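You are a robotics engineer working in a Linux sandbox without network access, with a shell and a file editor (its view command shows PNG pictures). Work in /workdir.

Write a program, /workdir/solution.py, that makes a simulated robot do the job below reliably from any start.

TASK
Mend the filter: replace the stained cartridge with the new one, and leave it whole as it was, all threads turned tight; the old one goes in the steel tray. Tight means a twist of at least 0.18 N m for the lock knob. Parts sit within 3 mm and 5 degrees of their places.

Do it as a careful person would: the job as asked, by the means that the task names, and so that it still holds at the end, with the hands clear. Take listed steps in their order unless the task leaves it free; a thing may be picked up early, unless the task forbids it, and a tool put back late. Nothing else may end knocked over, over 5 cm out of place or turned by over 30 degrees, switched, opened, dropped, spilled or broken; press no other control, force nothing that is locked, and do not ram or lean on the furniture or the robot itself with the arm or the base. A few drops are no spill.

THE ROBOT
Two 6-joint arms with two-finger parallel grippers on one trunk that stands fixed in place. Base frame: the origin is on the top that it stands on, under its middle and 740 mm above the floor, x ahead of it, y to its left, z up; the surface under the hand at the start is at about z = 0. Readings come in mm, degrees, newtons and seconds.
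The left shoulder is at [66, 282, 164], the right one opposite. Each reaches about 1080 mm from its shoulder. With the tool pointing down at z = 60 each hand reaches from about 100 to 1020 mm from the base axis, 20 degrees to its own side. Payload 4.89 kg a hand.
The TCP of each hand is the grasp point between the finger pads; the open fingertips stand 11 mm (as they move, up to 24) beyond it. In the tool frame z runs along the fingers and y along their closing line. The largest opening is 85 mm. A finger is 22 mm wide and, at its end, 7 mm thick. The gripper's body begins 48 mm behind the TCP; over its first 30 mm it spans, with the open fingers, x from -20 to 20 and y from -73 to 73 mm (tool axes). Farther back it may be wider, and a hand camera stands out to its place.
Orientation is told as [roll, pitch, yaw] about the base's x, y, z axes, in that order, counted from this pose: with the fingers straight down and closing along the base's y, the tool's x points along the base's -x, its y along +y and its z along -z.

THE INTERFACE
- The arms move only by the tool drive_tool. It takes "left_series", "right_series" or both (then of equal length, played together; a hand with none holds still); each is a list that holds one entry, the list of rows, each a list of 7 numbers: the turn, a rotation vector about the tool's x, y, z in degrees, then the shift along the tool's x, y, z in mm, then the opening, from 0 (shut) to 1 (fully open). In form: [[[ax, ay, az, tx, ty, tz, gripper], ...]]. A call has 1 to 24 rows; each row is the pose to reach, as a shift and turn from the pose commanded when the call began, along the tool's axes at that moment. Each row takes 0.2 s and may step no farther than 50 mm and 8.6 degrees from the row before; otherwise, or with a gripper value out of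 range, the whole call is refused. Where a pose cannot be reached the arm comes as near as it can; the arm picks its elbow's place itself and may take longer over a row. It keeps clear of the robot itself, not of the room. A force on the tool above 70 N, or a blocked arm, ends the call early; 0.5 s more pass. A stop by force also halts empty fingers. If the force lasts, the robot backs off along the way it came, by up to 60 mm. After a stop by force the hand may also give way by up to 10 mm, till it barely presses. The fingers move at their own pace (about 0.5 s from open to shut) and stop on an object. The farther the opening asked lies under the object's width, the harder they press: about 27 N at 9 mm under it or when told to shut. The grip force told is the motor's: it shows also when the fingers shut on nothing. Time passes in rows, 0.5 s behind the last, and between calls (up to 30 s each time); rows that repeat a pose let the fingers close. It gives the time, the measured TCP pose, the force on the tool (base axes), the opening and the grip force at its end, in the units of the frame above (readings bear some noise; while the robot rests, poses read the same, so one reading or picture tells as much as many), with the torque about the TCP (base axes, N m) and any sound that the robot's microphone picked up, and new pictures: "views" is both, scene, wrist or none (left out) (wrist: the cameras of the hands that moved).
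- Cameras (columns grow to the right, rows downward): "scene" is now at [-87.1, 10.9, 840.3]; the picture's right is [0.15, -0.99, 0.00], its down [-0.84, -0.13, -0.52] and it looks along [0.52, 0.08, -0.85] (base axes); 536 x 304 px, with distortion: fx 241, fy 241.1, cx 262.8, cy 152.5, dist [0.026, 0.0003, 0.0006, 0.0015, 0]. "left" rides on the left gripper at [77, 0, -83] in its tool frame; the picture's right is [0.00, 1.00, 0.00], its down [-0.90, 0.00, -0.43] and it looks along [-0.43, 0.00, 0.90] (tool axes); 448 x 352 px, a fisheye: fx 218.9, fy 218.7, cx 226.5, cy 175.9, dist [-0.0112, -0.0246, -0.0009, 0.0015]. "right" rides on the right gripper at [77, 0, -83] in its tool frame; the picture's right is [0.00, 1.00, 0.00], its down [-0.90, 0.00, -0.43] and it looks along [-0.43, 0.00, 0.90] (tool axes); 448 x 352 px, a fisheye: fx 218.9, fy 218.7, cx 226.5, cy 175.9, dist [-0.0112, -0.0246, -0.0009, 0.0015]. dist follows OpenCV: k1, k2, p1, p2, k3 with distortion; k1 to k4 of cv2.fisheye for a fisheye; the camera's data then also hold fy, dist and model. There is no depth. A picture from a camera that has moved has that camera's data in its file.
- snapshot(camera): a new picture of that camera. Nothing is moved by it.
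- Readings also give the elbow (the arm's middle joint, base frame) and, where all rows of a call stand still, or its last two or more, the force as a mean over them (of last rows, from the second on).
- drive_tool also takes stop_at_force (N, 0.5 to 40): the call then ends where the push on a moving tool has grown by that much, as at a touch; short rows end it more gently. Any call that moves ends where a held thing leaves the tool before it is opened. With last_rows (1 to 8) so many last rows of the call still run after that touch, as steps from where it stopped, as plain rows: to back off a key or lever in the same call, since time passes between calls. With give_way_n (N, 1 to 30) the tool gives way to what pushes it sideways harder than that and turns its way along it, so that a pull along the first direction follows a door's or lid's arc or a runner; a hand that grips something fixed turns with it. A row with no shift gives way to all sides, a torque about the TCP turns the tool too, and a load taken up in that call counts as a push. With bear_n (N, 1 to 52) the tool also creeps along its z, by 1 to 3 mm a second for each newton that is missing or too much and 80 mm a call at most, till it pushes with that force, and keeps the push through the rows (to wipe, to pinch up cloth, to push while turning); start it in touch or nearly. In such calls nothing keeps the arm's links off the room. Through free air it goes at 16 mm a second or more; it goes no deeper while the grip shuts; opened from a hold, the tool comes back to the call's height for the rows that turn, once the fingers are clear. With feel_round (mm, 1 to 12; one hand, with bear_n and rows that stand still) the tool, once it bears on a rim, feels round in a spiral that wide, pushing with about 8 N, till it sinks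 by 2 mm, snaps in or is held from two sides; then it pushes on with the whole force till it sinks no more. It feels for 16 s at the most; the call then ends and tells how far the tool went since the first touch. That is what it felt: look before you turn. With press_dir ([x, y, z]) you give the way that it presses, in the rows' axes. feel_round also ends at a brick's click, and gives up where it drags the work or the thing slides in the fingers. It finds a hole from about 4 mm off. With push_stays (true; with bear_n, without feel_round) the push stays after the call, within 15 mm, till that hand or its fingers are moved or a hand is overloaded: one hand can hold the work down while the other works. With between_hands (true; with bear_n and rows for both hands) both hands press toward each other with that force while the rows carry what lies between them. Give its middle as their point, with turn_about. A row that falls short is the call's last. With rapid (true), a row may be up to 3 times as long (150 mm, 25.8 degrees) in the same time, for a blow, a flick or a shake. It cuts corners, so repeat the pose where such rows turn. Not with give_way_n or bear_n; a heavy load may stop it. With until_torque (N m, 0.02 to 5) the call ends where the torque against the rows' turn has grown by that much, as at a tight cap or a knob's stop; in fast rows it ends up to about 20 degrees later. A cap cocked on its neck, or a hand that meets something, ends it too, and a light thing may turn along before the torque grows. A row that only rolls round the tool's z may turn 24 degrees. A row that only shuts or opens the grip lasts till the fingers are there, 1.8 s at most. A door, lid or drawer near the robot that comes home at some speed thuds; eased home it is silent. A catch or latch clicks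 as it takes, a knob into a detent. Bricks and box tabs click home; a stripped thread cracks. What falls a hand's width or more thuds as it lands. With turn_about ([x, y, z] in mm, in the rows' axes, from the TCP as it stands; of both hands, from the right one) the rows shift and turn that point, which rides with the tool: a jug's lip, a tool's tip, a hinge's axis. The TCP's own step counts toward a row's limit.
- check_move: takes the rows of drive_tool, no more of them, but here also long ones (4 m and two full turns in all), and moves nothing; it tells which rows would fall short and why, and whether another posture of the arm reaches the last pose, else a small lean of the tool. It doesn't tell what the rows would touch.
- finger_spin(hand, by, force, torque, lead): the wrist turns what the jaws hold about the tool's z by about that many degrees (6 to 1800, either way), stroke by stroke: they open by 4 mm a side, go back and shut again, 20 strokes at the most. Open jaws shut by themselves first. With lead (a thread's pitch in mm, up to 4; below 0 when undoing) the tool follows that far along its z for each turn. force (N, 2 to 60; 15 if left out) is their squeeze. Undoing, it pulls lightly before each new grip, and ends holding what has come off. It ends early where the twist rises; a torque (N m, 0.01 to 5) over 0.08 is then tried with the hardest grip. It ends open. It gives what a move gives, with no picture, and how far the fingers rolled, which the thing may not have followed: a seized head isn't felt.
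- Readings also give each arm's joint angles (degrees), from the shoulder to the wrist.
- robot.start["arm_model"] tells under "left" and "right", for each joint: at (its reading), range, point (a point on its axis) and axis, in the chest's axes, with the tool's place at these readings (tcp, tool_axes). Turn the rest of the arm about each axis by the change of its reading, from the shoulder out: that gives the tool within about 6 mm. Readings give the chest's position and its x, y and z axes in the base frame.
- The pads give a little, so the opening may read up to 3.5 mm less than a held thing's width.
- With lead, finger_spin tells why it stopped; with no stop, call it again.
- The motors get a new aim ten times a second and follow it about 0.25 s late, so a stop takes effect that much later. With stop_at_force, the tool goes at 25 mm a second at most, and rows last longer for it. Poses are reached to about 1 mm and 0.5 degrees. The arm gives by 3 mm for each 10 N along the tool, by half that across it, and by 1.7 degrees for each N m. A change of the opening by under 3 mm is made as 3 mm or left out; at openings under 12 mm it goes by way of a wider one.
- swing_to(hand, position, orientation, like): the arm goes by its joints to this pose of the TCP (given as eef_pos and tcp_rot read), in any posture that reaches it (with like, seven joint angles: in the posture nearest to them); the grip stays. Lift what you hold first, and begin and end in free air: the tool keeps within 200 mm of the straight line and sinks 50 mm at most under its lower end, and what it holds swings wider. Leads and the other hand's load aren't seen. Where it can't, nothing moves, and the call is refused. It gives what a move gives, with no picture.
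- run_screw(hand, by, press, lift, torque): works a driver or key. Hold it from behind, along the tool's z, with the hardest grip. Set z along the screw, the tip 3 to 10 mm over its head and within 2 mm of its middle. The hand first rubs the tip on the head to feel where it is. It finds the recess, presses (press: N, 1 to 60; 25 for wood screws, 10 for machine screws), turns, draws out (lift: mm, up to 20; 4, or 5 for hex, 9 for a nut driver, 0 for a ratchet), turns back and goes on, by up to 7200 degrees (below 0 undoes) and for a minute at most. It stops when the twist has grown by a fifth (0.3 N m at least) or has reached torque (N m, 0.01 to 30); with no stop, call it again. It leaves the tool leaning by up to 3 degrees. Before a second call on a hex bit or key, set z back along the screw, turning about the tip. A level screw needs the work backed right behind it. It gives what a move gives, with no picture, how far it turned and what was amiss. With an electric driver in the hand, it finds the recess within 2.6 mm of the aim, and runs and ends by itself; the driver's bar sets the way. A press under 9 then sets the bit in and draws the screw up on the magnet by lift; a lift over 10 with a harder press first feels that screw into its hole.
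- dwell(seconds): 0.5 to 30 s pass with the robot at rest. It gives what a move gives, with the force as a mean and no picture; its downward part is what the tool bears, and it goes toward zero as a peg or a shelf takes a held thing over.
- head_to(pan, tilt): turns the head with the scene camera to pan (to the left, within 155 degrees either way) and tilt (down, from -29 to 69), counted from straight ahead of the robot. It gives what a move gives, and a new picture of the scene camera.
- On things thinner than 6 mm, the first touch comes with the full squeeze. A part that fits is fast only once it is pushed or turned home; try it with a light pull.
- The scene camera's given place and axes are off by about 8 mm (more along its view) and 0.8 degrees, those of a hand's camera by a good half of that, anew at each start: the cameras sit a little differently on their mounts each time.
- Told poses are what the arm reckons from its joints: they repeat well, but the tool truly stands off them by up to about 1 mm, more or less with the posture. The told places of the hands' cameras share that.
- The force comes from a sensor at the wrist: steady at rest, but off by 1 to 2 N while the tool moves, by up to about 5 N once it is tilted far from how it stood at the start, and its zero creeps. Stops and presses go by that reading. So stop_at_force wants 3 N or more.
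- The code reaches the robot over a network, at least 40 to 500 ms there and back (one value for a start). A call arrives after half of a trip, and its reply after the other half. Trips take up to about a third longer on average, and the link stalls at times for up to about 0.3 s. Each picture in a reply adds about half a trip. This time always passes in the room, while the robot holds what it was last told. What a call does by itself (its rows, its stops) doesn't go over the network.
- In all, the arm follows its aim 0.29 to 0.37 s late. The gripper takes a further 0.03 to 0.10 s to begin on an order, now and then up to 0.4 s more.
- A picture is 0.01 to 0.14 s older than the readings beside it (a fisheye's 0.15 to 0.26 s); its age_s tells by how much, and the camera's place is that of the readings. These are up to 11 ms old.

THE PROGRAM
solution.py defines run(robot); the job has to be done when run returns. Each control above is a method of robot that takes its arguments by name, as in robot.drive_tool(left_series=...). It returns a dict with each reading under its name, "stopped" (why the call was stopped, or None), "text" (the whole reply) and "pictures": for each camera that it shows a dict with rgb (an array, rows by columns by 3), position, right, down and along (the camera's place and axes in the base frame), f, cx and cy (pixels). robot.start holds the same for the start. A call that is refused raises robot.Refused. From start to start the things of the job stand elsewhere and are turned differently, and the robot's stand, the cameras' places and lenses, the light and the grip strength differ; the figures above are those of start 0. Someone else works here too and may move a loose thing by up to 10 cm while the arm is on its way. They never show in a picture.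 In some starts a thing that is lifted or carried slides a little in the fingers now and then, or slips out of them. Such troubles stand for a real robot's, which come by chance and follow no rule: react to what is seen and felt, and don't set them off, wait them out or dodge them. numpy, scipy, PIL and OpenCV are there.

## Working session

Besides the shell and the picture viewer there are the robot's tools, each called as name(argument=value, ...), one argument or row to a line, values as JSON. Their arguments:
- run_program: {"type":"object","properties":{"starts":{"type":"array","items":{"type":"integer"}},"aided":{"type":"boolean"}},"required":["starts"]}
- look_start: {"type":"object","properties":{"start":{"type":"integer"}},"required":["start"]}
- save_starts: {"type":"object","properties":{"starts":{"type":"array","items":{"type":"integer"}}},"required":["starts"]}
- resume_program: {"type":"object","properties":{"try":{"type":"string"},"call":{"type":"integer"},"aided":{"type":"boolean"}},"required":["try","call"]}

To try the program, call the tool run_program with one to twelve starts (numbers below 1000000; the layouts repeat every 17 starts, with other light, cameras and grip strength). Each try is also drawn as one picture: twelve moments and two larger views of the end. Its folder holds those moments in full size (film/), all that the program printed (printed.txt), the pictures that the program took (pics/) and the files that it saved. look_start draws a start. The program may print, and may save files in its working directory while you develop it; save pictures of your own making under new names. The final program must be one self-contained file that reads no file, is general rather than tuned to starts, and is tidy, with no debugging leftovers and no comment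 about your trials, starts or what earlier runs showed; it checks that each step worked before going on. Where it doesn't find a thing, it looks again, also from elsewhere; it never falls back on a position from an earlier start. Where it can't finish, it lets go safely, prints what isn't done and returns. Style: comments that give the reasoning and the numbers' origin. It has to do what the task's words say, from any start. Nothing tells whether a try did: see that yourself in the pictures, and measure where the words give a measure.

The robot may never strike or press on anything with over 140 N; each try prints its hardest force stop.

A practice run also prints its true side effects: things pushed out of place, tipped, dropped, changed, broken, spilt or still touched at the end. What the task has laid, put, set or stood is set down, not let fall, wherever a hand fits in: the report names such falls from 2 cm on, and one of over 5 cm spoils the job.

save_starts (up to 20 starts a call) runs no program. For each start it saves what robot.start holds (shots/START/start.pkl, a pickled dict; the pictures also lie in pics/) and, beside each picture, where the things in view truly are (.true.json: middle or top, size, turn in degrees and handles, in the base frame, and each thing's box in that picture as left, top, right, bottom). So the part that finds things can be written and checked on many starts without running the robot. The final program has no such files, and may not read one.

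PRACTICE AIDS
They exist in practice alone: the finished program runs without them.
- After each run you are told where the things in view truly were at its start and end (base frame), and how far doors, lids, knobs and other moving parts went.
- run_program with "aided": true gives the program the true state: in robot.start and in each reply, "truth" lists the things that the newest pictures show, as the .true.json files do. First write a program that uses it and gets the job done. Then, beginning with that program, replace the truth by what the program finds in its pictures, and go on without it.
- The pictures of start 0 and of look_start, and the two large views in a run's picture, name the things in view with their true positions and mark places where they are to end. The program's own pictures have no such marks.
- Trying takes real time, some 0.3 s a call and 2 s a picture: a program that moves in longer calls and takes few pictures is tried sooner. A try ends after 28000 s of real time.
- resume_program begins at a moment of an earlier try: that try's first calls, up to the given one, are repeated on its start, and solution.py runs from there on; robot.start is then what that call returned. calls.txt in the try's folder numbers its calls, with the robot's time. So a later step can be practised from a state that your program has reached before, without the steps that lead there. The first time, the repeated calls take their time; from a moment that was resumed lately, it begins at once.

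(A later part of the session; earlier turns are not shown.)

```bash
cd /workdir; cat src/c_bench.py src/d_hand.py
```

```text
# ----------------------------------------------------------------------------------- room

def fingertip(width):
    """How far the fingertips stand beyond the TCP: the linkage swings them out as it shuts."""
    return np.interp(width, [0, 16, 33, 54, 70, 85], [24, 24, 23, 20.6, 17, 11])


def box(x, y, z, spacing=12):
    sides = [np.linspace(a, b, int(abs(b - a) / spacing) + 2) for a, b in (x, y, z)]
    return np.stack(np.meshgrid(*sides), -1).reshape(-1, 3)


def hand_points(width):
    """Points that fill the hand at this opening, in its own axes."""
    half, tip = width / 2, fingertip(width)
    finger = np.vstack([box((-11, 11), (half, half + 8), (tip, tip - 15)),
                        box((-12, 12), (half, half + 14), (tip - 15, tip - 37)),
                        box((-19, 19), (half, half + 28), (tip - 45, -48))])
    body = box((-40, 40), (-40, 40), (-78, -280), 20)
    return np.vstack([finger, finger * [1, -1, 1], body[np.hypot(body[:, 0], body[:, 1]) < 46],
                      box((-20, 20), (-half - 30, half + 30), (-48, -78), 15),  # palm and knuckles
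                      box((40, 97), (-20, 20), (-68, -110), 15)])               # camera


class Bench:
    """What stands where. Known things are sets of upright cylinders (x, y, radius, foot, top);
    everything else is the ground on which no picture showed bare bench."""

    def __init__(self, axis, spout):
        self.grid = Grid(axis - [330, 520], axis + [250, 520], 5)
        self.rest = None
        # Toward the spout's foot and to the left of that: the base with its lugs, the stack,
        # the spout's block, inlet and riser, its arch and its outlet.
        shape = [(0, 0, 63, 0, 24), (0, 72, 13, 0, 12), (0, -72, 13, 0, 12), (0, 0, 39, 0, 168),
                 (76, 0, 24, 0, 32), (76, 28, 12, 0, 24), (76, 0, 9, 0, 140), (76, -90, 10, 102, 140)]
        shape += [(76, side, 10, 125, 142) for side in range(-10, -90, -10)]
        self.things = {"filter": self.turned(shape, axis, spout)}

    @staticmethod
    def turned(shape, place, turn):
        shape = np.array(shape, float)
        shape[:, :2] = place + shape[:, :1] * heading(turn) + shape[:, 1:2] * heading(turn + 90)
        return shape

    def set_part(self, part, place):
        self.things[part] = self.turned([(0, 0, part.widest, 0, part.height)], place, 0)

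    def set_tray(self, place, turn):
        wall = [(TRAY_HALF, along, 5, 0, TRAY_RIM) for along in np.linspace(-60, 60, 11)]
        self.things["tray"] = np.vstack([self.turned(wall, place, turn + side) for side in range(0, 360, 90)])
        self.tray_floor = self.turned([(0, 0, TRAY_HALF, 0, TRAY_FLOOR)], place, 0)

    def cylinders(self, without=None):
        return np.vstack([shape for thing, shape in self.things.items() if thing is not without])

    def map_rest(self, views):
        """Ground is free where any view shows bare bench or one of the low known things on it;
        a tall one hides ground that other views must tell. rest is the distance from all other ground."""
        known = np.vstack([self.cylinders(), self.tray_floor])
        low = known[(known[:, 3] == 0) & (known[:, 4] < 40)]
        free = np.zeros(self.grid.xy.shape[:2], bool)
        for view in views:
            explained = view.bare | view.silhouette(low, 20)  # 20: the shadow
            free |= view.sample(explained & view.lit, at(self.grid.xy, 0)) > 0.5
        for x, y, radius, foot, _ in self.cylinders():
            free |= (apart(self.grid.xy, (x, y)) < radius + 22) & (foot == 0)
        free = ndimage.binary_closing(free, np.ones((5, 5)))  # what is under 25 wide is a shadow's edge
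        cells = ndimage.distance_transform_edt(free) - ndimage.distance_transform_edt(~free)
        self.rest = cells * self.grid.cell

    def is_ground(self, place):
        return self.rest is None or self.from_rest(place) > -30

    def from_rest(self, points):
        cells = np.moveaxis((points[..., None, :2] - self.grid.xy[0, 0]) / self.grid.cell, -1, 0)
        return ndimage.map_coordinates(self.rest, cells, order=1, mode="nearest")[..., 0]

    def from_things(self, points, without=None):
        room = np.inf
        for x, y, radius, foot, top in self.cylinders(without):
            beside = np.maximum(apart(points, (x, y)) - radius, 0)
            over = np.maximum(np.maximum(points[..., 2] - top, foot - points[..., 2]), 0)
            room = np.minimum(room, np.hypot(beside, over))
        return room

    def clearance(self, points, without=None):
        """Each point's distance from everything but one part. The things of the other kits
        are up to 50 high and the leaflets lean back, so the rest is taken to narrow upward."""
        room = self.from_rest(points) + 0.35 * np.maximum(points[..., 2] - 50, 0)
        room = np.maximum(room, 12 + 0.2 * room)  # shadows widen things by 20: there it may go by feel
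        window = self.grid.xy[-1, 0, 0] + 100     # it isn't far behind the map
        return np.minimum(np.minimum(room, window - points[..., 0]), self.from_things(points, without))


# --------------------------------------------------------------------------------- moving

def tool_axes(yaw, lean=0.0, roll=0.0):
    """A lean tips the wrist toward the bearing yaw, which brings the camera over the fingers."""
    return Rotation.from_euler("xyz", [roll, lean, yaw], degrees=True).as_matrix() @ np.diag([-1.0, 1.0, -1.0])


Pose = namedtuple("Pose", "place yaw lean opening")


class Hand:
    """One arm. Rows count from the commanded pose, which the robot doesn't tell, so that is
    kept here as aim. Its yaw isn't wrapped: the wrist has under a full turn of travel."""

    ROLL = 162  # of the wrist's 175 degrees to either side

    def __init__(self, robot, side):
        self.robot, self.side, self.sign = robot, side, 1 if side == "left" else -1
        first_joint = robot.start["arm_model"][side]["point"][0]
        self.base = (robot.start["chest position"] + first_joint @ np.array(robot.start["chest axes"]))[:2]
        self.holds, self.heard = None, ""
        self.read(robot.start)
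        self.aim = Pose(self.place, 0.0, 0.0, 85.0)
        self.resync()

    def read(self, reply):
        def reading(name):
            return np.array(reply[f"{self.side}_{name}"], float)

        self.place, self.force, self.width = reading("eef_pos"), reading("contact_force"), reading("grip_width")
        self.twist, self.pictures = reading("moment")[2], reply.get("pictures")
        self.heard += "".join(line for line in reply["text"].splitlines() if line.startswith("heard"))
        roll, lean, yaw = reading("tcp_rot")
        joints = reading("joint angles")
        rough = self.sign * (joints[-1] - joints[0])
        self.axes, self.yaw, self.lean = tool_axes(yaw, lean, roll), rough + wrap(yaw - rough), lean

    def resync(self, turn=True):
        """Take the commanded pose from the readings; the arm gives by 0.3 mm a newton along
        the tool and by half that across it."""
        give = self.axes @ ([0.15, 0.15, 0.3] * (self.force @ self.axes))
        self.aim = self.aim._replace(place=self.place - give)
        if turn:
            lean = self.lean if abs(self.lean - self.aim.lean) > 4 else self.aim.lean
            self.aim, self.aim_axes = self.aim._replace(yaw=self.yaw, lean=lean), self.axes

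    def middle_yaw(self, place):
        """The yaw at which the wrist is in the middle of its travel, with the tool over place.
        The wrist stands 133 mm beside the plane of the arm."""
        x, y = place[:2] - self.base
        return np.degrees(np.arctan2(y, x) + self.sign * np.arcsin(min(1, 133.3 / np.hypot(x, y))))

    def wrist_points(self, pose):
        """Points under the wrist's links, which come low when the hand leans. By the arm's model
        they run from 242 behind the TCP for 100 mm in the arm's plane, then 127 square to that."""
        along = tool_axes(pose.yaw, pose.lean)[:, 2]
        last = pose.place - 242 * along
        square = at(heading(self.middle_yaw(last) + 90), 0)
        link = np.cross(square, along)
        middle = last + 100 * link / np.linalg.norm(link)
        first = middle + 127 * self.sign * square
        line = np.vstack([np.linspace(last, middle, 3), np.linspace(middle, first, 4)])
        return (line[:, None] + box((-50, 50), (-50, 50), (-65, 0), 50)).reshape(-1, 3)

    def reachable_yaw(self, yaw, place, most=ROLL):
        middle = self.middle_yaw(place)
        return middle + np.clip(wrap(yaw - middle), -most, most)

    def outside(self, places, radius=270):
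        """Places moved out from the arm's base to where the upright tool reaches them."""
        places = np.array(places, float)
        stretch = np.maximum(1, radius / apart(places, self.base))[..., None]
        places[..., :2] = self.base + (places[..., :2] - self.base) * stretch
        return places

    def line(self, start, end, step):
        """Poses from start to end, within a row's limits and not cutting close by the arm's base."""
        turn = np.hypot(end.yaw - start.yaw, end.lean - start.lean)
        count = int(max(1, np.ceil(np.linalg.norm(end.place - start.place) / step), np.ceil(turn / 8)))
        radius = min(270, apart(start.place, self.base), apart(end.place, self.base))
        while True:
            places = self.outside(np.linspace(start.place, end.place, count + 1), radius)
            if np.linalg.norm(np.diff(places, axis=0), axis=1).max() < 48:
                break
            count += 1
        yaws, leans = np.linspace(start.yaw, end.yaw, count + 1), np.linspace(start.lean, end.lean, count + 1)
        return [Pose(*pose, end.opening) for pose in zip(places, yaws, leans)][1:]

    def series(self, rows):
        return {f"{self.side}_series": [[[float(value) for value in row] for row in rows]]}

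    def rows(self, poses):
        turns = Rotation.from_matrix([self.aim_axes.T @ tool_axes(pose.yaw, pose.lean) for pose in poses])
        return [[*turn, *(pose.place - self.aim.place) @ self.aim_axes, min(1, pose.opening / 85)]
                for turn, pose in zip(turns.as_rotvec(degrees=True), poses)]

    def can_reach(self, *ends):
        poses = [self.aim]
        for end in ends:
            poses += self.line(poses[-1], end, 45)
        poses = poses[::-1][::len(poses) // 24 + 1][::-1]
        return "fall short" not in self.robot.check_move(**self.series(self.rows(poses)))["text"]

    def drive(self, rows, end, **options):
        """One call, which should bring the hand to end. False if something stopped it on the way."""
        reply = self.robot.drive_tool(**self.series(rows), **options)
        self.read(reply)
        shifted = np.any(end.place != self.aim.place)
        self.aim, self.aim_axes = end, tool_axes(end.yaw, end.lean)
        stopped = reply["stopped"]
        turned_off = np.degrees(Rotation.from_matrix(self.axes.T @ self.aim_axes).magnitude())
        short = "bear_n" not in options and (np.linalg.norm(self.place - end.place) > 10 or turned_off > 4)
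        if stopped or short or "bear_n" in options:
            self.resync(turn=turned_off > 0.5)
        elif shifted and np.linalg.norm(self.force) < 3:  # keeps aim from drifting off the true command
            self.aim = end._replace(place=end.place + 0.35 * (self.place - end.place))
        if self.holds and self.width < 2 * self.holds.radius - 6:  # the pads give by 3.5 at most
            part, self.holds = self.holds, None
            raise Amiss(f"the {part.name} slipped out of the fingers")
        if (stopped and not options) or (short and not stopped):
            raise Trouble(f"the {self.side} arm didn't get to its aim ({stopped or 'out of reach'})")
        return not stopped

    def move(self, place=None, step=45, rest=0, stop_at_force=None, **changes):
        """Go straight to a pose; what isn't named stays. False if it touched something first."""
        end = self.aim._replace(place=self.aim.place if place is None else np.array(place, float), **changes)
        poses = self.line(self.aim, end, step) + [end] * rest
        options = {"stop_at_force": stop_at_force} if stop_at_force else {}
        return all(self.drive(self.rows(batch), batch[-1], **options)
                   for batch in (poses[i:i + 24] for i in range(0, len(poses), 24)))

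    def to_height(self, z, **how):
        return self.move(at(self.aim.place, z), **how)

    def lower(self, z, step=10):
        """Go down by feel; False if it touched. 4.5 N is clear of the sensor's 2 N in motion."""
        return z > self.aim.place[2] or self.to_height(z, stop_at_force=4.5, step=step)

    def touch(self, due, beyond):
        """Go down till it touches, in slow short rows near the height due. False if it doesn't."""
        return not (self.lower(due + 4) and self.lower(due - beyond, step=1.5))

    def settle(self, place):
        """In free air, nudge the hand till it is within its joints' half millimetre of play."""
        for _ in range(3):
            self.move(place)
            if apart(self.place, place) < 0.55:
                return

    def roll(self, by, pitch=0.0, step=23, **options):
        """Turn the upright tool counterclockwise, rising as a thread of that pitch would."""
        turns = np.linspace(0, by, int(np.ceil(abs(by) / step)) + 1)[1:]
        rows = [[0, 0, -turn, 0, 0, -pitch * turn / 360, min(1, self.aim.opening / 85)] for turn in turns]
        end = self.aim._replace(place=self.aim.place + [0, 0, pitch * by / 360], yaw=self.aim.yaw + by)
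        return not rows or self.drive(rows, end, **options)

    def bear(self, force, **options):
        """Push along the fingers with this force, for some 3 s."""
        self.drive(self.rows([self.aim] * 14), self.aim, bear_n=force, **options)

    def open(self, opening):
        self.holds = None
        self.move(opening=min(opening, 85))

    def grip(self, part, widest=None):
        """Shut the fingers and tell whether they stopped on something of the part's width."""
        self.move(opening=0, rest=1)
        self.holds = part if 2 * part.radius - 4 < self.width < 2 * (widest or part.radius) + 4 else None
        return self.holds is part

    def pull(self):
        """Tell whether the held thing is fast: if it is, 3 mm of pull take about 8 N."""
        place, force = self.aim.place, self.force[2]
        self.move(place + [0, 0, 3])
        fast = self.force[2] < force - 3
        self.move(place)
        return fast

    def picture(self):
        """A still row comes first, as the arm lags and a picture is older than its readings."""
        self.drive(self.rows([self.aim]), self.aim, views="wrist")
        return self.pictures[self.side]
```

```bash
cd /workdir; sed -n 1,380p src/e_job.py
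```

```text
def grasp_at(point, part, yaw, lean):
    """The pose that brings the fingertips to point, or their lower corner if the hand leans.
    A finger is 22 wide; the opening leaves 11 mm of room to each side of the part."""
    across, _, along = tool_axes(yaw, lean).T
    place = point - fingertip(2 * part.radius) * along + 11 * np.sign(lean) * across
    return Pose(place, yaw, lean, min(2 * part.radius + 22, 85))


def grasp_standing(part, foot=np.zeros(3), yaw=0, lean=0):
    return grasp_at(foot + [0, 0, part.grip[1 if lean else 0]], part, yaw, lean)


def depth(part, lean=0):
    """The TCP's height over the foot of a part in its grip."""
    return grasp_standing(part, lean=lean).place[2]


def under(middle):
    """Where the fingertips go to hold a fallen part: well under its middle, but off the bench."""
    return at(middle, max(middle[2] - 14, 3))


def stand_off(grasp):
    """Where the hand takes its last look at a part, the fingers still clear of it: over it or,
    leaning, beside it."""
    return grasp.place + (at(70 * np.sign(grasp.lean) * heading(grasp.yaw), 0) if grasp.lean else [0, 0, 36])


# -------------------------------------------------------------------------------- the job

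class Job:
    # Round the filter. The camera rides 77 behind the TCP and the gripper hides what lies far
    # ahead, so the first six see all the bench within reach. The others are for a second look.
    LOOKOUTS = [(120, 220), (120, 0), (120, -220), (-20, -200), (-20, 0), (-20, 200),
                (50, 340), (50, 110), (50, -110), (50, -300)]

    def __init__(self, robot):
        self.robot = robot
        self.hands = [Hand(robot, "left"), Hand(robot, "right")]
        self.hand = self.hands[0]
        self.calibration = Calibration()
        self.on_rod = {part: part.seat for part in (OLD, COLLAR, HOUSING, KNOB)}  # the heights of their feet
        self.places = {}                # of the other parts: the middles of their feet
        self.axis = self.tray = self.bench = None
        self.home_yaw = 0.0             # keeps the fingers and the camera away from the spout
        self.off_centre = 0.0           # the held part's bore, along the tool's x
        self.as_gripped = None          # its picture just after the grip, and its bore in that

    # Looking about

    def travel(self, place, z, yaw=None, **changes):
        """Rise to z if the hand is lower, then cross to place."""
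        hand = self.hand
        step = GENTLY if hand.holds else 45
        if hand.aim.place[2] < z - 1:
            hand.to_height(z, step=step)
        yaw = hand.reachable_yaw(self.home_yaw if yaw is None else yaw, place)
        hand.move(at(place, z), step, yaw=yaw, **changes)

    def look(self):
        return View(self.hand.picture(), self.calibration.mount)

    def look_from(self, place, z=LOOKOUT):
        self.travel(self.hand.outside(place), z, 0, lean=0, opening=85)
        return self.look()

    def close_views(self, part, place):
        """Look from three sides, from close by where the hand has room for that."""
        place, heights = self.hand.outside(place), (max(part.height, 2 * part.widest) + 45, TRAVEL + 50)
        for yaw in self.home_yaw + np.array([0, 120, 240]):
            levels = ([Pose(at(place, z), yaw + turn, 0, 85) for turn in (-30, 0, 30)] for z in heights)
            pose = first_of(self.choose(poses, least=20) for poses in levels)
            if pose:
                self.travel(place, max(pose.place[2], TRAVEL), pose.yaw)
                self.hand.lower(pose.place[2])
                yield self.look()

    def make_room(self, place, gap):
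        """The idle hand steps aside, by no more than the gap, as a wall may be near."""
        idle, = (hand for hand in self.hands if hand is not self.hand)
        x, y, z = idle.aim.place
        aside = idle.sign * min(idle.sign * place[1] + gap, abs(idle.base[1]))
        if idle.sign * (aside - y) > 0:
            idle.move(idle.outside([x, aside, max(z, LOOKOUT)]))

    def find_filter(self):
        """Look down on each lead in the first pictures, then along the bench."""
        grid = Grid((150, -950), (600, 950), 3)

        def leads(view):
            return grid.peaks(filter_score(view, grid), 0.4, 60)

        first = [lead for picture in self.robot.start["pictures"].values() for lead in leads(View(picture))]
        side = 1 if self.robot.start["head pan, tilt"][0] >= 0 else -1
        stations = [place for _, place in sorted(first, key=lambda lead: -lead[0])]
        stations += [np.array([360.0, side * y]) for y in (450, 150, 750, -150, -450, -750)]
        while stations:
            station = stations.pop(0)
            stations = [place for place in stations if apart(place, station) > 40]
            self.hand = min(self.hands, key=lambda hand: apart(hand.base, station))
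            self.make_room(station, 300)
            view = self.look_from(station)
            for score, place in leads(view):
                self.axis = fit_knob(view, place, top_of(KNOB)) if score > 0.5 else None
                if self.axis is not None and apart(self.axis, station) < 60:
                    self.calibration.add(KNOB, view, at(self.axis, top_of(KNOB)), 1.5)
                    return
                if self.axis is not None:
                    stations.insert(0, self.axis)
        raise Trouble("the filter isn't to be seen")

    def calibrate(self, mark, z, sight, error):
        """Look at one mark from four sides; sight finds it in a view."""
        hand = self.hand
        middle = hand.middle_yaw(hand.place)
        for turn in (135, 45, -45, -135):
            if hand.can_reach(hand.aim._replace(yaw=middle + turn)):
                hand.roll(middle + turn - hand.aim.yaw)
                view = self.look()
                place = sight(view)
                if place is not None:
                    self.calibration.add(mark, view, at(place, z), error)
        self.calibration.solve()

    def survey(self):
        """Find the filter's axis and spout, the tray, the new cartridge and the free bench."""
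        self.find_filter()
        self.make_room(self.axis, 490)  # the parts stand up to 250 from the filter, and a wrist is wide
        self.travel(self.axis, top_of(KNOB) + 100)
        self.calibrate(KNOB, top_of(KNOB), lambda view: fit_knob(view, self.axis, top_of(KNOB)), 0.5)
        self.axis = self.calibration.marks[KNOB][:2]
        views = []
        for offset in self.LOOKOUTS:
            views.append(self.look_from(self.axis + offset))
            if len(views) >= 6:
                self.home_yaw = spout_bearing(views, self.axis)
                self.bench = Bench(self.axis, self.home_yaw)
                if self.spot_tray(views) and self.spot(NEW, views, self.axis, 450):
                    self.bench.map_rest(views)
                    return
        raise Trouble("the steel tray or the new cartridge isn't to be seen")

    def spot_tray(self, views, empty=True):
        """A score of 0.4 asks for each of the four walls to show over nearly half its length."""
        near, reach = (self.axis, [300, 480]) if self.tray is None else (self.tray, [200, 200])
        score, place, turn = find_tray(views, Grid(near - reach, near + reach, 3), empty)
        if score > 0.4:
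            self.tray = place
            self.bench.set_tray(place, turn)
        return score > 0.4

    def in_tray(self, place):
        """Whether a cartridge with its middle there is wholly in the tray. One that leans on a
        wall or stands outside it is farther from the tray's middle than this."""
        return apart(place, self.tray) < TRAY_HALF - 20

    def floor(self, place):
        return TRAY_FLOOR if apart(place, self.tray) < TRAY_HALF else 0

    def note(self, part, place):
        self.places[part] = at(place, self.floor(place))
        self.bench.set_part(part, place[:2])

    def forget(self, part):
        self.places.pop(part, None)
        self.bench.things.pop(part, None)

    def spot(self, part, views, near, reach):
        """Note the place that the views agree on best, if they show the part at all. The
        leaflets show pictures of the parts, so only places on the bench count."""
        hits = [(score, place) for view in views for score, place in find_upright(view, part, near[:2], reach)
                if apart(place, self.axis) > 60 and self.bench.is_ground(place)]
        if hits:
            scores, places = map(np.array, zip(*hits))
            weights = max(scores * (apart(places[:, None], places) < 15), key=sum)
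            self.note(part, weights @ places / weights.sum())
        return bool(hits)

    def locate(self, part):
        """Look where the part was last, and 100 mm round it in case it was moved. The spout
        may hide its bore from one side."""
        last = self.places[part]
        if not (self.spot(part, [self.look_from(last, TRAVEL + part.height)], last, 130)
                or self.spot(part, list(self.close_views(part, last)), last, 130)):
            self.forget(part)
            raise Amiss(f"the {part.name} isn't standing where it was")

    # Parts on the bench

    def choose(self, poses, part=None, least=8):
        """The best of these poses that the hand can reach with this much room to spare, or None.
        It comes straight down to the stand-off of a pose, and on from there to the part."""
        hand, options = self.hand, []
        for pose in poses:
            pose = pose._replace(yaw=hand.reachable_yaw(pose.yaw, pose.place, 180))
            body = hand_points(pose.opening) @ tool_axes(pose.yaw, pose.lean).T
            if pose.lean:
                body = np.vstack([body, hand.wrist_points(pose) - pose.place])
            way = [at(stand_off(pose), TRAVEL), stand_off(pose), pose.place]
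            swept = np.vstack([np.linspace(*way[:2], 7), np.linspace(*way[1:], 3)[1:]])[:, None] + body
            room = self.bench.clearance(swept, without=part).min()
            if room > least and abs(pose.yaw - hand.middle_yaw(pose.place)) < hand.ROLL:
                merit = min(room, 25) - abs(pose.lean) - abs(wrap(pose.yaw - self.home_yaw)) / 30
                options.append((merit, pose, way))
        for _, pose, way in sorted(options, key=lambda option: -option[0]):
            if hand.can_reach(*[pose._replace(place=place, opening=0) for place in way]):
                return pose
        return None

    def plan(self, part, foot, *leans, least=8):
        """The pose for gripping a part that stands with its foot at this place, or None."""
        poses = [grasp_standing(part, foot, self.home_yaw + turn, lean)
                 for lean in leans for turn in range(0, 360, 15)]
        return self.choose(poses, part, least)

    def come_to(self, grasp):
        """Come to the stand-off by feel. False if the hand touches something on the way down."""
        self.travel(stand_off(grasp), TRAVEL, grasp.yaw, lean=grasp.lean, opening=grasp.opening)
        return self.hand.lower(stand_off(grasp)[2])

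    def back_off(self, grasp):
        self.hand.move(stand_off(grasp))
        self.hand.to_height(TRAVEL)

    def lift(self, part, grasp):
        hand = self.hand
        if grasp.lean:  # out sideways, just off the bench
            hand.to_height(grasp.place[2] + 8)
            hand.move(stand_off(grasp) + [0, 0, 8], step=GENTLY)
        hand.to_height(CARRY + depth(part, abs(grasp.lean)), step=GENTLY)

    def approach(self, part, grasp):
        """Gives the part's bore as seen from the stand-off, or None."""
        foot = self.places[part]
        return find_bore(self.look(), part, foot[:2], 12, foot[2]) if self.come_to(grasp) else None

    def close_in(self, part, grasp):
        """Come in by feel and grip. False, with the hand up again, if the part isn't there."""
        hand, floor, bore = self.hand, self.places[part][2], self.approach(part, grasp)
        if bore is None:
            hand.to_height(TRAVEL)
            return False
        grasp = grasp_standing(part, at(bore, floor), grasp.yaw, grasp.lean)
        hand.move(stand_off(grasp))
        if hand.move(grasp.place, step=10, stop_at_force=4.5):
            if hand.grip(part):
                if grasp.lean:
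                    return True
                view = self.look()
                gripped = fit_hole(view, part, hand.place, floor + part.height)
                if gripped is not None and apart(gripped, hand.place) < 4:
                    self.off_centre = (bore - hand.place[:2]) @ hand.axes[:2, 0]
                    self.as_gripped = view.picture, gripped, floor + part.height
                    return True
            hand.open(grasp.opening)
        self.back_off(grasp)
        return False

    def pick(self, part):
        """Take a part from the bench and lift it to the carrying height. The hand leans only
        where it can't come from above: under the spout, or close to the arm's own base."""
        for _ in range(3):
            self.locate(part)
            foot = self.places[part]
            grasp = (self.plan(part, foot, 0) or self.plan(part, foot, 30, 42, 55)
                     or self.plan(part, foot, 0, 20, 30, 42, least=2))
            if grasp is None:
                raise Trouble(f"no way to grip the {part.name} is clear")
            if self.close_in(part, grasp):
                self.forget(part)
                return self.lift(part, grasp)
        self.forget(part)
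        raise Amiss(f"the {part.name} can't be gripped as it stands")

    def put(self, pose, slack):
        """Bring the held part to rest by feel, let go and stand off. False, with the part lifted
        again, if it doesn't come to rest within slack of the pose's height."""
        hand, carry, z = self.hand, self.hand.aim.place[2], pose.place[2]
        aside = stand_off(pose) if pose.lean else pose.place
        self.travel(aside, carry, pose.yaw, lean=pose.lean)
        if (hand.lower(z + slack) and hand.move(at(pose.place, z + slack), stop_at_force=4.5)
                and hand.touch(z, beyond=slack)):
            hand.open(pose.opening)
            hand.move(stand_off(pose), GENTLY)
            return True
        hand.move(at(aside, max(hand.place[2], z + slack) + 10), GENTLY)
        hand.to_height(carry, step=GENTLY)
        return False

    def set_down(self, part, foot):
        """Stand the held part at this place, if the hand has room there, and see that it stands.
        It may have slid by 12 mm in the fingers."""
        pose = self.plan(part, foot, self.hand.aim.lean)
        if not pose or not self.put(pose, slack=12):
            return False
        bore = find_bore(self.look(), part, foot[:2], 15, foot[2])
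        if bore is None:
            raise Amiss(f"the {part.name} doesn't stand where it was set down")
        self.note(part, bore)
        return True

    def free_places(self, part, enough=70):
        """Places near the filter with room for a part, the best first. 70 mm are enough for an
        upright hand; 350 from the arm's base leaves it within reach even if someone moves it."""
        grid = self.bench.grid
        room = self.bench.clearance(at(grid.xy, 0), without=part) - part.widest
        reach = apart(grid.xy, self.hand.base)
        merit = 200 + np.minimum(room, enough) - 0.15 * (apart(grid.xy, self.axis) + np.maximum(350 - reach, 0))
        usable = (room > 15) & (reach > 270) & (apart(grid.xy, (0, 0)) > 250)  # off the arm's base and the trunk
        return [at(place, 0) for _, place in grid.peaks(merit * usable, 1, 40, most=10)]

    def park(self, part):
        for place in self.free_places(part):
            if (not self.hand.aim.lean or self.plan(part, place, 0)) and self.set_down(part, place):
                return
        raise Trouble(f"there is no room to put the {part.name} down")

    def bring_out(self, part):
        """Only an upright hand puts a part on the rod, so one that it can't get at is moved first."""
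        if not self.plan(part, self.places[part], 0):
            self.pick(part)
            self.park(part)

    # Parts that have fallen

    def vacant(self, part, places):
        """Whether the part's middle could be over these places: nothing was there before."""
        room = self.bench.from_things(at(places, part.widest))
        return (self.bench.from_rest(places) > -15) & (room > part.widest - 12)

    def lying_in(self, views, part, places):
        """The ways in which the part may lie at these places, each as its middle and the
        direction of its top. A likeness of 0.5 allows for half of it being hidden."""
        if part in (HOUSING, KNOB):  # the tray's steel gleams as white and as black as they are
            places = places[apart(places, self.tray) > TRAY_HALF + 10]
        for view in views:
            view.known = view.silhouette(self.bench.cylinders(), 5)
        for _ in range(3):
            score, middle, top = find_lying(views, part, places) if len(places) else (0, None, None)
            if score < 0.5:
                return
            ends = middle + np.array([[-0.4], [0.4]]) * part.height * top
            if self.vacant(part, middle) and self.bench.from_things(ends).min() > 8:
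                yield middle, top
            places = places[apart(places, middle) > part.widest + 20]

    def leads(self, part, view):
        """The places where this view may show the part, and whether it seems to lie there."""
        yield from [(place, False) for _, place in find_upright(view, part, view.eye[:2], 260)
                    if self.vacant(part, place)][:1]
        cells = self.bench.grid.xy[::2, ::2]
        covered = view.sample(view.lit & ~view.bare, at(cells, part.widest)) > 0.5
        cells = cells[covered & self.vacant(part, cells) & (apart(cells, view.eye) < 260)]
        yield from ((middle[:2], True) for middle, _ in self.lying_in([view], part, cells))

    def search(self, part, near):
        """Look for a part near a place, then all round, and make sure of each lead from other
        sides. Gives each find as the part's middle and, if it lies, the direction of its top."""
        for station in [near] + [self.axis + offset for offset in self.LOOKOUTS]:
            view = self.look_from(station, TRAVEL + part.height if station is near else LOOKOUT)
            for lead, lies in self.leads(part, view):
                views = list(self.close_views(part, lead))
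                bores = [find_bore(close, part, lead, 20, self.floor(lead)) for close in views]
                bores = [bore for bore in bores if bore is not None]
                if 2 * len(bores) > len(views):
                    yield at(np.median(bores, axis=0), part.height / 2), None
                elif lies and views:
                    round_lead = Grid(lead - 10, lead + 11, 5).xy.reshape(-1, 2)
                    yield from islice(self.lying_in(views + [view], part, round_lead), 1)

    def on_its_head(self, part):
        """The knob and the collar show a bore at either end. With a fingertip to each side of
        the narrow end, the hand comes down farther if that end is up."""
        grasp = part in (KNOB, COLLAR) and self.plan(part, self.places[part], 0, least=2)
        if not grasp:
            return False
        start, end, radius, _ = min(part.shape, key=lambda stretch: stretch[2])
        gap = 2 * radius + 4
```

```bash
cd /workdir; sed -n 380,720p src/e_job.py
```

```text
        gap = 2 * radius + 4
        level = self.places[part][2] + part.height + fingertip(gap)
        self.travel(grasp.place, TRAVEL, grasp.yaw, lean=0, opening=gap)
        self.hand.touch(level, beyond=end - start)
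        narrow_end_up = self.hand.place[2] < level - (end - start) / 2
        self.hand.to_height(TRAVEL)
        return narrow_end_up == (start == 0)

    def grip_fallen(self, part, grasp):
        """Its width depends on how it rests, so anything between its least and its most will do."""
        hand = self.hand
        if self.come_to(grasp):
            hand.move(grasp.place, step=5, stop_at_force=4.5)
            if hand.grip(part, max(part.widest, part.height / 2)):
                return self.lift(part, grasp)
            hand.open(grasp.opening)
            hand.move(stand_off(grasp))
        raise Amiss(f"the fallen {part.name} isn't between the fingers")

    def shift_fallen(self, part, grasp, height, lean, twist=0):
        """Take a fallen part to free bench and let go with this lean, the fingertips about this
        high. A leaning hand that is turned from this one by twist is to have room there too."""
        self.grip_fallen(part, grasp)
        opening = min(max(2 * part.widest, self.hand.width) + 16, 85)
        places = self.free_places(part._replace(widest=max(part.widest, part.height / 2)), enough=130)
        for least, place in product((14, 8, 3), places):
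            point = at(place, height + 4)
            poses = (grasp_at(point, part, yaw, lean)._replace(opening=opening)
                     for yaw in self.home_yaw + np.arange(0, 360, 15)
                     if self.choose([grasp_at(point, part, yaw + twist, lean or TURN_LEAN)], least=least))
            pose = first_of(self.choose([pose], least=least / 2) for pose in poses)
            if pose and self.put(pose, slack=16):
                return self.travel(place, TRAVEL, pose.yaw, lean=0)
        self.put(grasp, slack=16)
        raise Trouble(f"there is no room to stand the {part.name} up")

    def turn_over(self, part, middle, top, least):
        """Grip a part with the hand leaning one way and let go with it leaning the other way: one
        that lies comes to stand, one on its head (top is None) comes to lie. The part settles by
        itself through the last 14 degrees. False if the hand has no room for that."""
        if top is None:
            along, holds = part.widest, [(middle, bearing) for bearing in range(0, 360, 15)]
        else:
            along = part.grip[1] + 10  # the fingers' upper corner then comes to where they grip a standing part
            ends = (top, -top) if part in (OLD, NEW) else (top,)  # a cartridge's ends are alike
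            holds = [(middle + (along - part.height / 2) * end, bearing_of(end)) for end in ends]
        grasp = self.choose([grasp_at(under(hold), part, bearing + flip, lean) for hold, bearing in holds
                             for flip, lean in ((0, TURN_LEAN), (180, -TURN_LEAN))], least=least)
        if grasp:
            self.shift_fallen(part, grasp, max(along - 14, 3), -grasp.lean)
        return bool(grasp)

    def move_out(self, part, middle, top):
        """Take a fallen part to free bench as it lies, by its sides or, if it has rolled against
        something, by its ends. The fingers square it up from as much as 30 degrees. False if
        the hand has no room for that."""
        bearing = 0 if top is None else bearing_of(top)
        sides, ends = part._replace(radius=part.widest + 4), part._replace(radius=part.height / 2)
        leans = (0,) if part is HOUSING else (0, TURN_LEAN, -TURN_LEAN)  # the palm would meet the housing
        poses = [grasp_at(under(middle), sides, bearing + turn, lean)
                 for turn in (-30, 0, 30, 150, 180, 210) for lean in leans]
        if part in (OLD, NEW):
            poses += [grasp_at(under(middle), ends, bearing + turn, 0) for turn in (-90, 90)]
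        grasp = self.choose(poses) or self.choose(poses, least=1)
        if grasp:
            self.shift_fallen(part, grasp, under(middle)[2], grasp.lean, 90 * round((bearing - grasp.yaw) / 90))
        return bool(grasp)

    def unhook(self):
        """A housing that falls a little off centre hangs askew on the rod's tip, its top some 12 mm
        over that. Grip its neck square to the way it leans, so that it can swing, and park it."""
        hand, floor = self.hand, ROD_TIP + 12 - HOUSING.height
        for _, neck in find_upright(self.look_from(self.axis, 300), HOUSING, self.axis, 45, floor)[:1]:
            turn = wrap(2 * (bearing_of(neck - self.axis) - self.home_yaw)) / 2
            self.travel(neck, TRAVEL, self.home_yaw + turn, opening=72)
            hand.lower(floor + depth(HOUSING))
            if hand.grip(HOUSING, 25) and hand.to_height(CARRY + depth(HOUSING), stop_at_force=20):
                del self.on_rod[HOUSING]
                return self.park(HOUSING)
        raise Amiss("the housing hangs on the rod")

    def stand_up(self, part, near):
        """Look anew after each move. Once the part is on the freest bench, less room must do."""
        for least in [8] + 11 * [2]:
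            for middle, top in self.search(part, near):
                if top is None:
                    self.note(part, middle)
                    if not self.on_its_head(part):
                        return
                    self.forget(part)
                if self.turn_over(part, middle, top, least) or self.move_out(part, middle, top):
                    break
                if part is OLD and self.in_tray(middle):  # out of the fingers' reach, but where it belongs
                    return
            else:
                raise Trouble(f"the fallen {part.name} is nowhere that the hand can get at it")
            near = self.hand.place
        raise Trouble(f"the {part.name} can't be stood up")

    # Parts on the rod

    def feel_for(self, part):
        """With a fingertip to each side of the rod, feel whether the part is on it, and how high."""
        hand, gap = self.hand, 16
        self.travel(self.axis, TRAVEL, lean=0, opening=gap)
        self.on_rod.pop(part, None)
        if hand.touch(top_of(part) + fingertip(gap), beyond=8):
            self.on_rod[part] = hand.place[2] - fingertip(gap) - part.height
        hand.to_height(TRAVEL)

    def grip_on_rod(self, part):
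        hand, z = self.hand, max(self.on_rod[part] + depth(part), PALM_ON_ROD + 2)
        self.travel(self.axis, TRAVEL, lean=0, opening=grasp_standing(part).opening)
        if hand.touch(z, beyond=0) or not hand.grip(part):
            raise Amiss(f"the {part.name} isn't on the rod as it should be")

    def regrip_knob(self, turn):
        """Grip the knob anew, with the wrist this far from the middle of its travel. Gives
        the twist that the sensor reads with nothing in the hand."""
        hand = self.hand
        hand.open(46)
        hand.roll(hand.middle_yaw(self.axis) + turn - hand.aim.yaw)
        zero = hand.twist
        if not hand.grip(KNOB):
            raise Amiss("the lock knob isn't between the fingers")
        return zero

    def centre_on_knob(self):
        """The arm gives, so a grip on the fixed knob draws the TCP onto the axis along the
        closing line. Two grips square to each other fix the axis better than the camera does."""
        hand = self.hand
        for turn in (0, -90):
            self.regrip_knob(turn)
            closing = hand.axes[:2, 1]
            self.axis = self.axis + closing * ((hand.place[:2] - self.axis) @ closing)
        hand.open(46)
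        hand.move(at(self.axis, hand.aim.place[2]))

    def unscrew(self):
        """The thread has about seven turns."""
        hand = self.hand
        for _ in range(12):
            self.regrip_knob(-hand.ROLL)
            hand.roll(2 * hand.ROLL, PITCH)
            if not hand.pull():
                return
        raise Trouble("the lock knob doesn't come off")

    def take_off(self, part):
        self.grip_on_rod(part)
        if part is KNOB:
            if self.on_rod[part] < part.seat + part.short / 2:
                self.centre_on_knob()
            self.unscrew()
        if not self.hand.to_height(CARRY + depth(part), stop_at_force=35):  # more than a push fit holds
            raise Amiss(f"the {part.name} sticks")
        del self.on_rod[part]

    def remove(self, part):
        if part in self.on_rod:
            self.take_off(part)
            self.park(part)

    def calibrate_on(self, part):
        """The housing's black bore in white is the sharpest mark there is."""
        self.bring_out(part)
        grasp = self.plan(part, self.places[part], 0, least=2)
        bore = grasp and self.approach(part, grasp)
        if bore is None:
            self.forget(part)
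            raise Amiss(f"the {part.name} isn't standing where it was")
        self.calibrate(part, part.height, lambda view: find_bore(view, part, bore, 8), 0.1)

    def discard(self, part):
        """Stand the old cartridge in the tray and see that it is in there."""
        if part in self.on_rod:
            self.take_off(part)
        elif part in self.places:
            self.pick(part)
        else:
            return print(f"The {part.name} has toppled in the tray and is left lying there.")
        if not self.set_down(part, at(self.tray, TRAY_FLOOR)):
            self.park(part)
        views = [self.look_from(self.tray + offset) for offset in ((40, -90), (40, 90))]
        if not self.spot_tray(views, empty=False):
            views += [self.look_from(self.axis + offset) for offset in self.LOOKOUTS]
            if not self.spot_tray(views, empty=False):
                raise Trouble("the steel tray isn't to be seen any more")
        if not self.in_tray(self.places[part]):
            raise Amiss(f"the {part.name} isn't in the tray")

    def hold_over_rod(self, part):
        """Bring the bore over the rod's tip, and see that the part hasn't slid in the fingers."""
        hand = self.hand
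        self.travel(self.axis, CARRY + depth(part))
        picture, bore, z = self.as_gripped
        now = fit_hole(View(dict(picture, rgb=hand.picture()["rgb"]), self.calibration.mount), part, bore, z)
        if now is None or apart(now, bore) > 0.8:  # the bores leave 1 mm round the rod
            raise Amiss(f"the {part.name} slid in the fingers")
        aim = at(self.axis - self.off_centre * hand.axes[:2, 0], ROD_TIP + depth(part) + 4)
        if hand.lower(aim[2]):
            hand.settle(aim)

    def slide_down(self, part):
        """Lower the part along the rod to where it rests. Where it catches, feel round."""
        hand, due = self.hand, part.seat + part.short + depth(part)
        for _ in range(3):
            if hand.lower(due + 4):
                hand.touch(due, beyond=min(3, due - PALM_ON_ROD - 0.5))
                return
            hand.bear(10, feel_round=4)
        raise Amiss(f"the {part.name} doesn't go down the rod")

    def snap_home(self):
        """Push fits take 6 to 30 N. The collar snaps as it goes home and pops as it comes out."""
        hand = self.hand
        for force in (26, 38):
            hand.bear(force)
            hand.to_height(hand.place[2] + 0.5)
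            if hand.heard.rfind("snap") > hand.heard.rfind("pop"):
                return

    def tighten(self):
        """Turn on in small steps till the knob has borne the twist twice: a single reading may
        be 0.15 off, as the pads ride on its lobes. False if it still turns freely."""
        hand = self.hand
        zero, borne = self.regrip_knob(60), 0
        for _ in range(24):
            hand.roll(-5, PITCH)
            borne += hand.twist - zero >= TIGHT
            if borne == 2:
                return True
        return False

    def screw_on(self):
        """Start the thread under a light push, and try it with a pull. It runs with 0.05 N m;
        a rise by twice that tells that the knob has landed."""
        hand, taken = self.hand, False
        for stroke in range(16):
            self.regrip_knob(hand.ROLL)
            if not taken:
                hand.to_height(hand.place[2] - 1)
            landed = not hand.roll(-2 * hand.ROLL, PITCH, step=14, until_torque=0.1)
            taken = taken or hand.pull()
            if not taken and stroke == 2:
                hand.to_height(CARRY + depth(KNOB))
                raise Amiss("the lock knob's thread doesn't take")
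            if taken and landed and self.tighten():
                return
        raise Trouble("the lock knob doesn't get tight")

    def install(self, part):
        hand = self.hand
        if part in self.on_rod:
            self.grip_on_rod(part)
        else:
            self.pick(part)
            if hand.aim.lean:
                self.park(part)
                self.pick(part)
            self.hold_over_rod(part)
        self.slide_down(part)
        if part is COLLAR:
            self.snap_home()
        if part is KNOB:
            self.screw_on()
        hand.open(grasp_standing(part).opening)
        self.feel_for(part)
        if part not in self.on_rod:
            raise Amiss(f"the {part.name} isn't on the rod")
        if self.on_rod[part] > part.seat + 2:
            self.take_off(part)
            raise Amiss(f"the {part.name} didn't go home")

    # When something is amiss

    def let_go(self):
        """Leave what is held on the rod if it is on there, else on the bench, and rise clear."""
        hand, part = self.hand, self.hand.holds
        if part:
            rest = depth(part, hand.aim.lean)
            if apart(hand.place, self.axis) < 10 and hand.place[2] - rest < ROD_TIP - 6:
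                hand.lower(max(part.seat + rest, PALM_ON_ROD + 2))
            else:
                hand.to_height(CARRY + rest)
                self.park(part)
        hand.open(hand.width + 22)
        hand.to_height(max(hand.place[2], TRAVEL))

    def recover(self, part):
        """Find out where a part has got to, and stand it up if it fell over."""
        near = self.hand.place
        self.let_go()
        if part not in self.places:
            if part is not NEW or OLD not in self.on_rod:
                self.feel_for(part)
            if part not in self.on_rod:
                self.stand_up(part, near)
            elif part is HOUSING and self.on_rod[part] + part.height > ROD_TIP - 5:
                self.unhook()

    def attempt(self, step, part):
        for tries in range(8):
            try:
                if tries:
                    self.recover(part)
                return step(part) if part else step()
            except Amiss as mishap:
                print(f"Trying again: {mishap}.")
        raise Trouble("it keeps going amiss")


def run(robot):
    job = Job(robot)
    steps = [("find the filter, the tray and the new cartridge", job.survey, None),
             ("get at the new cartridge", job.bring_out, NEW),
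             ("take off the lock knob", job.remove, KNOB),
             ("take off the housing", job.remove, HOUSING),
             ("check the camera on the housing", job.calibrate_on, HOUSING),
             ("take off the sealing collar", job.remove, COLLAR),
             ("put the stained cartridge in the steel tray", job.discard, OLD),
             ("put in the new cartridge", job.install, NEW),
             ("press on the sealing collar", job.install, COLLAR),
             ("put on the housing", job.install, HOUSING),
             ("screw the lock knob tight", job.install, KNOB)]
    try:
        while steps:
            job.attempt(*steps[0][1:])
            steps.pop(0)
        print("Done: the filter is whole and tight, with the new cartridge in it and the old one in the tray.")
    except Exception as trouble:  # whatever the cause, the hand is to end empty and clear
        print(f"Stopped: {trouble}. Not done: {'; '.join(name for name, *_ in steps)}.")
        try:
            job.let_go()
        except Exception as further:
            print(f"The hand isn't clear: {further}.")
```

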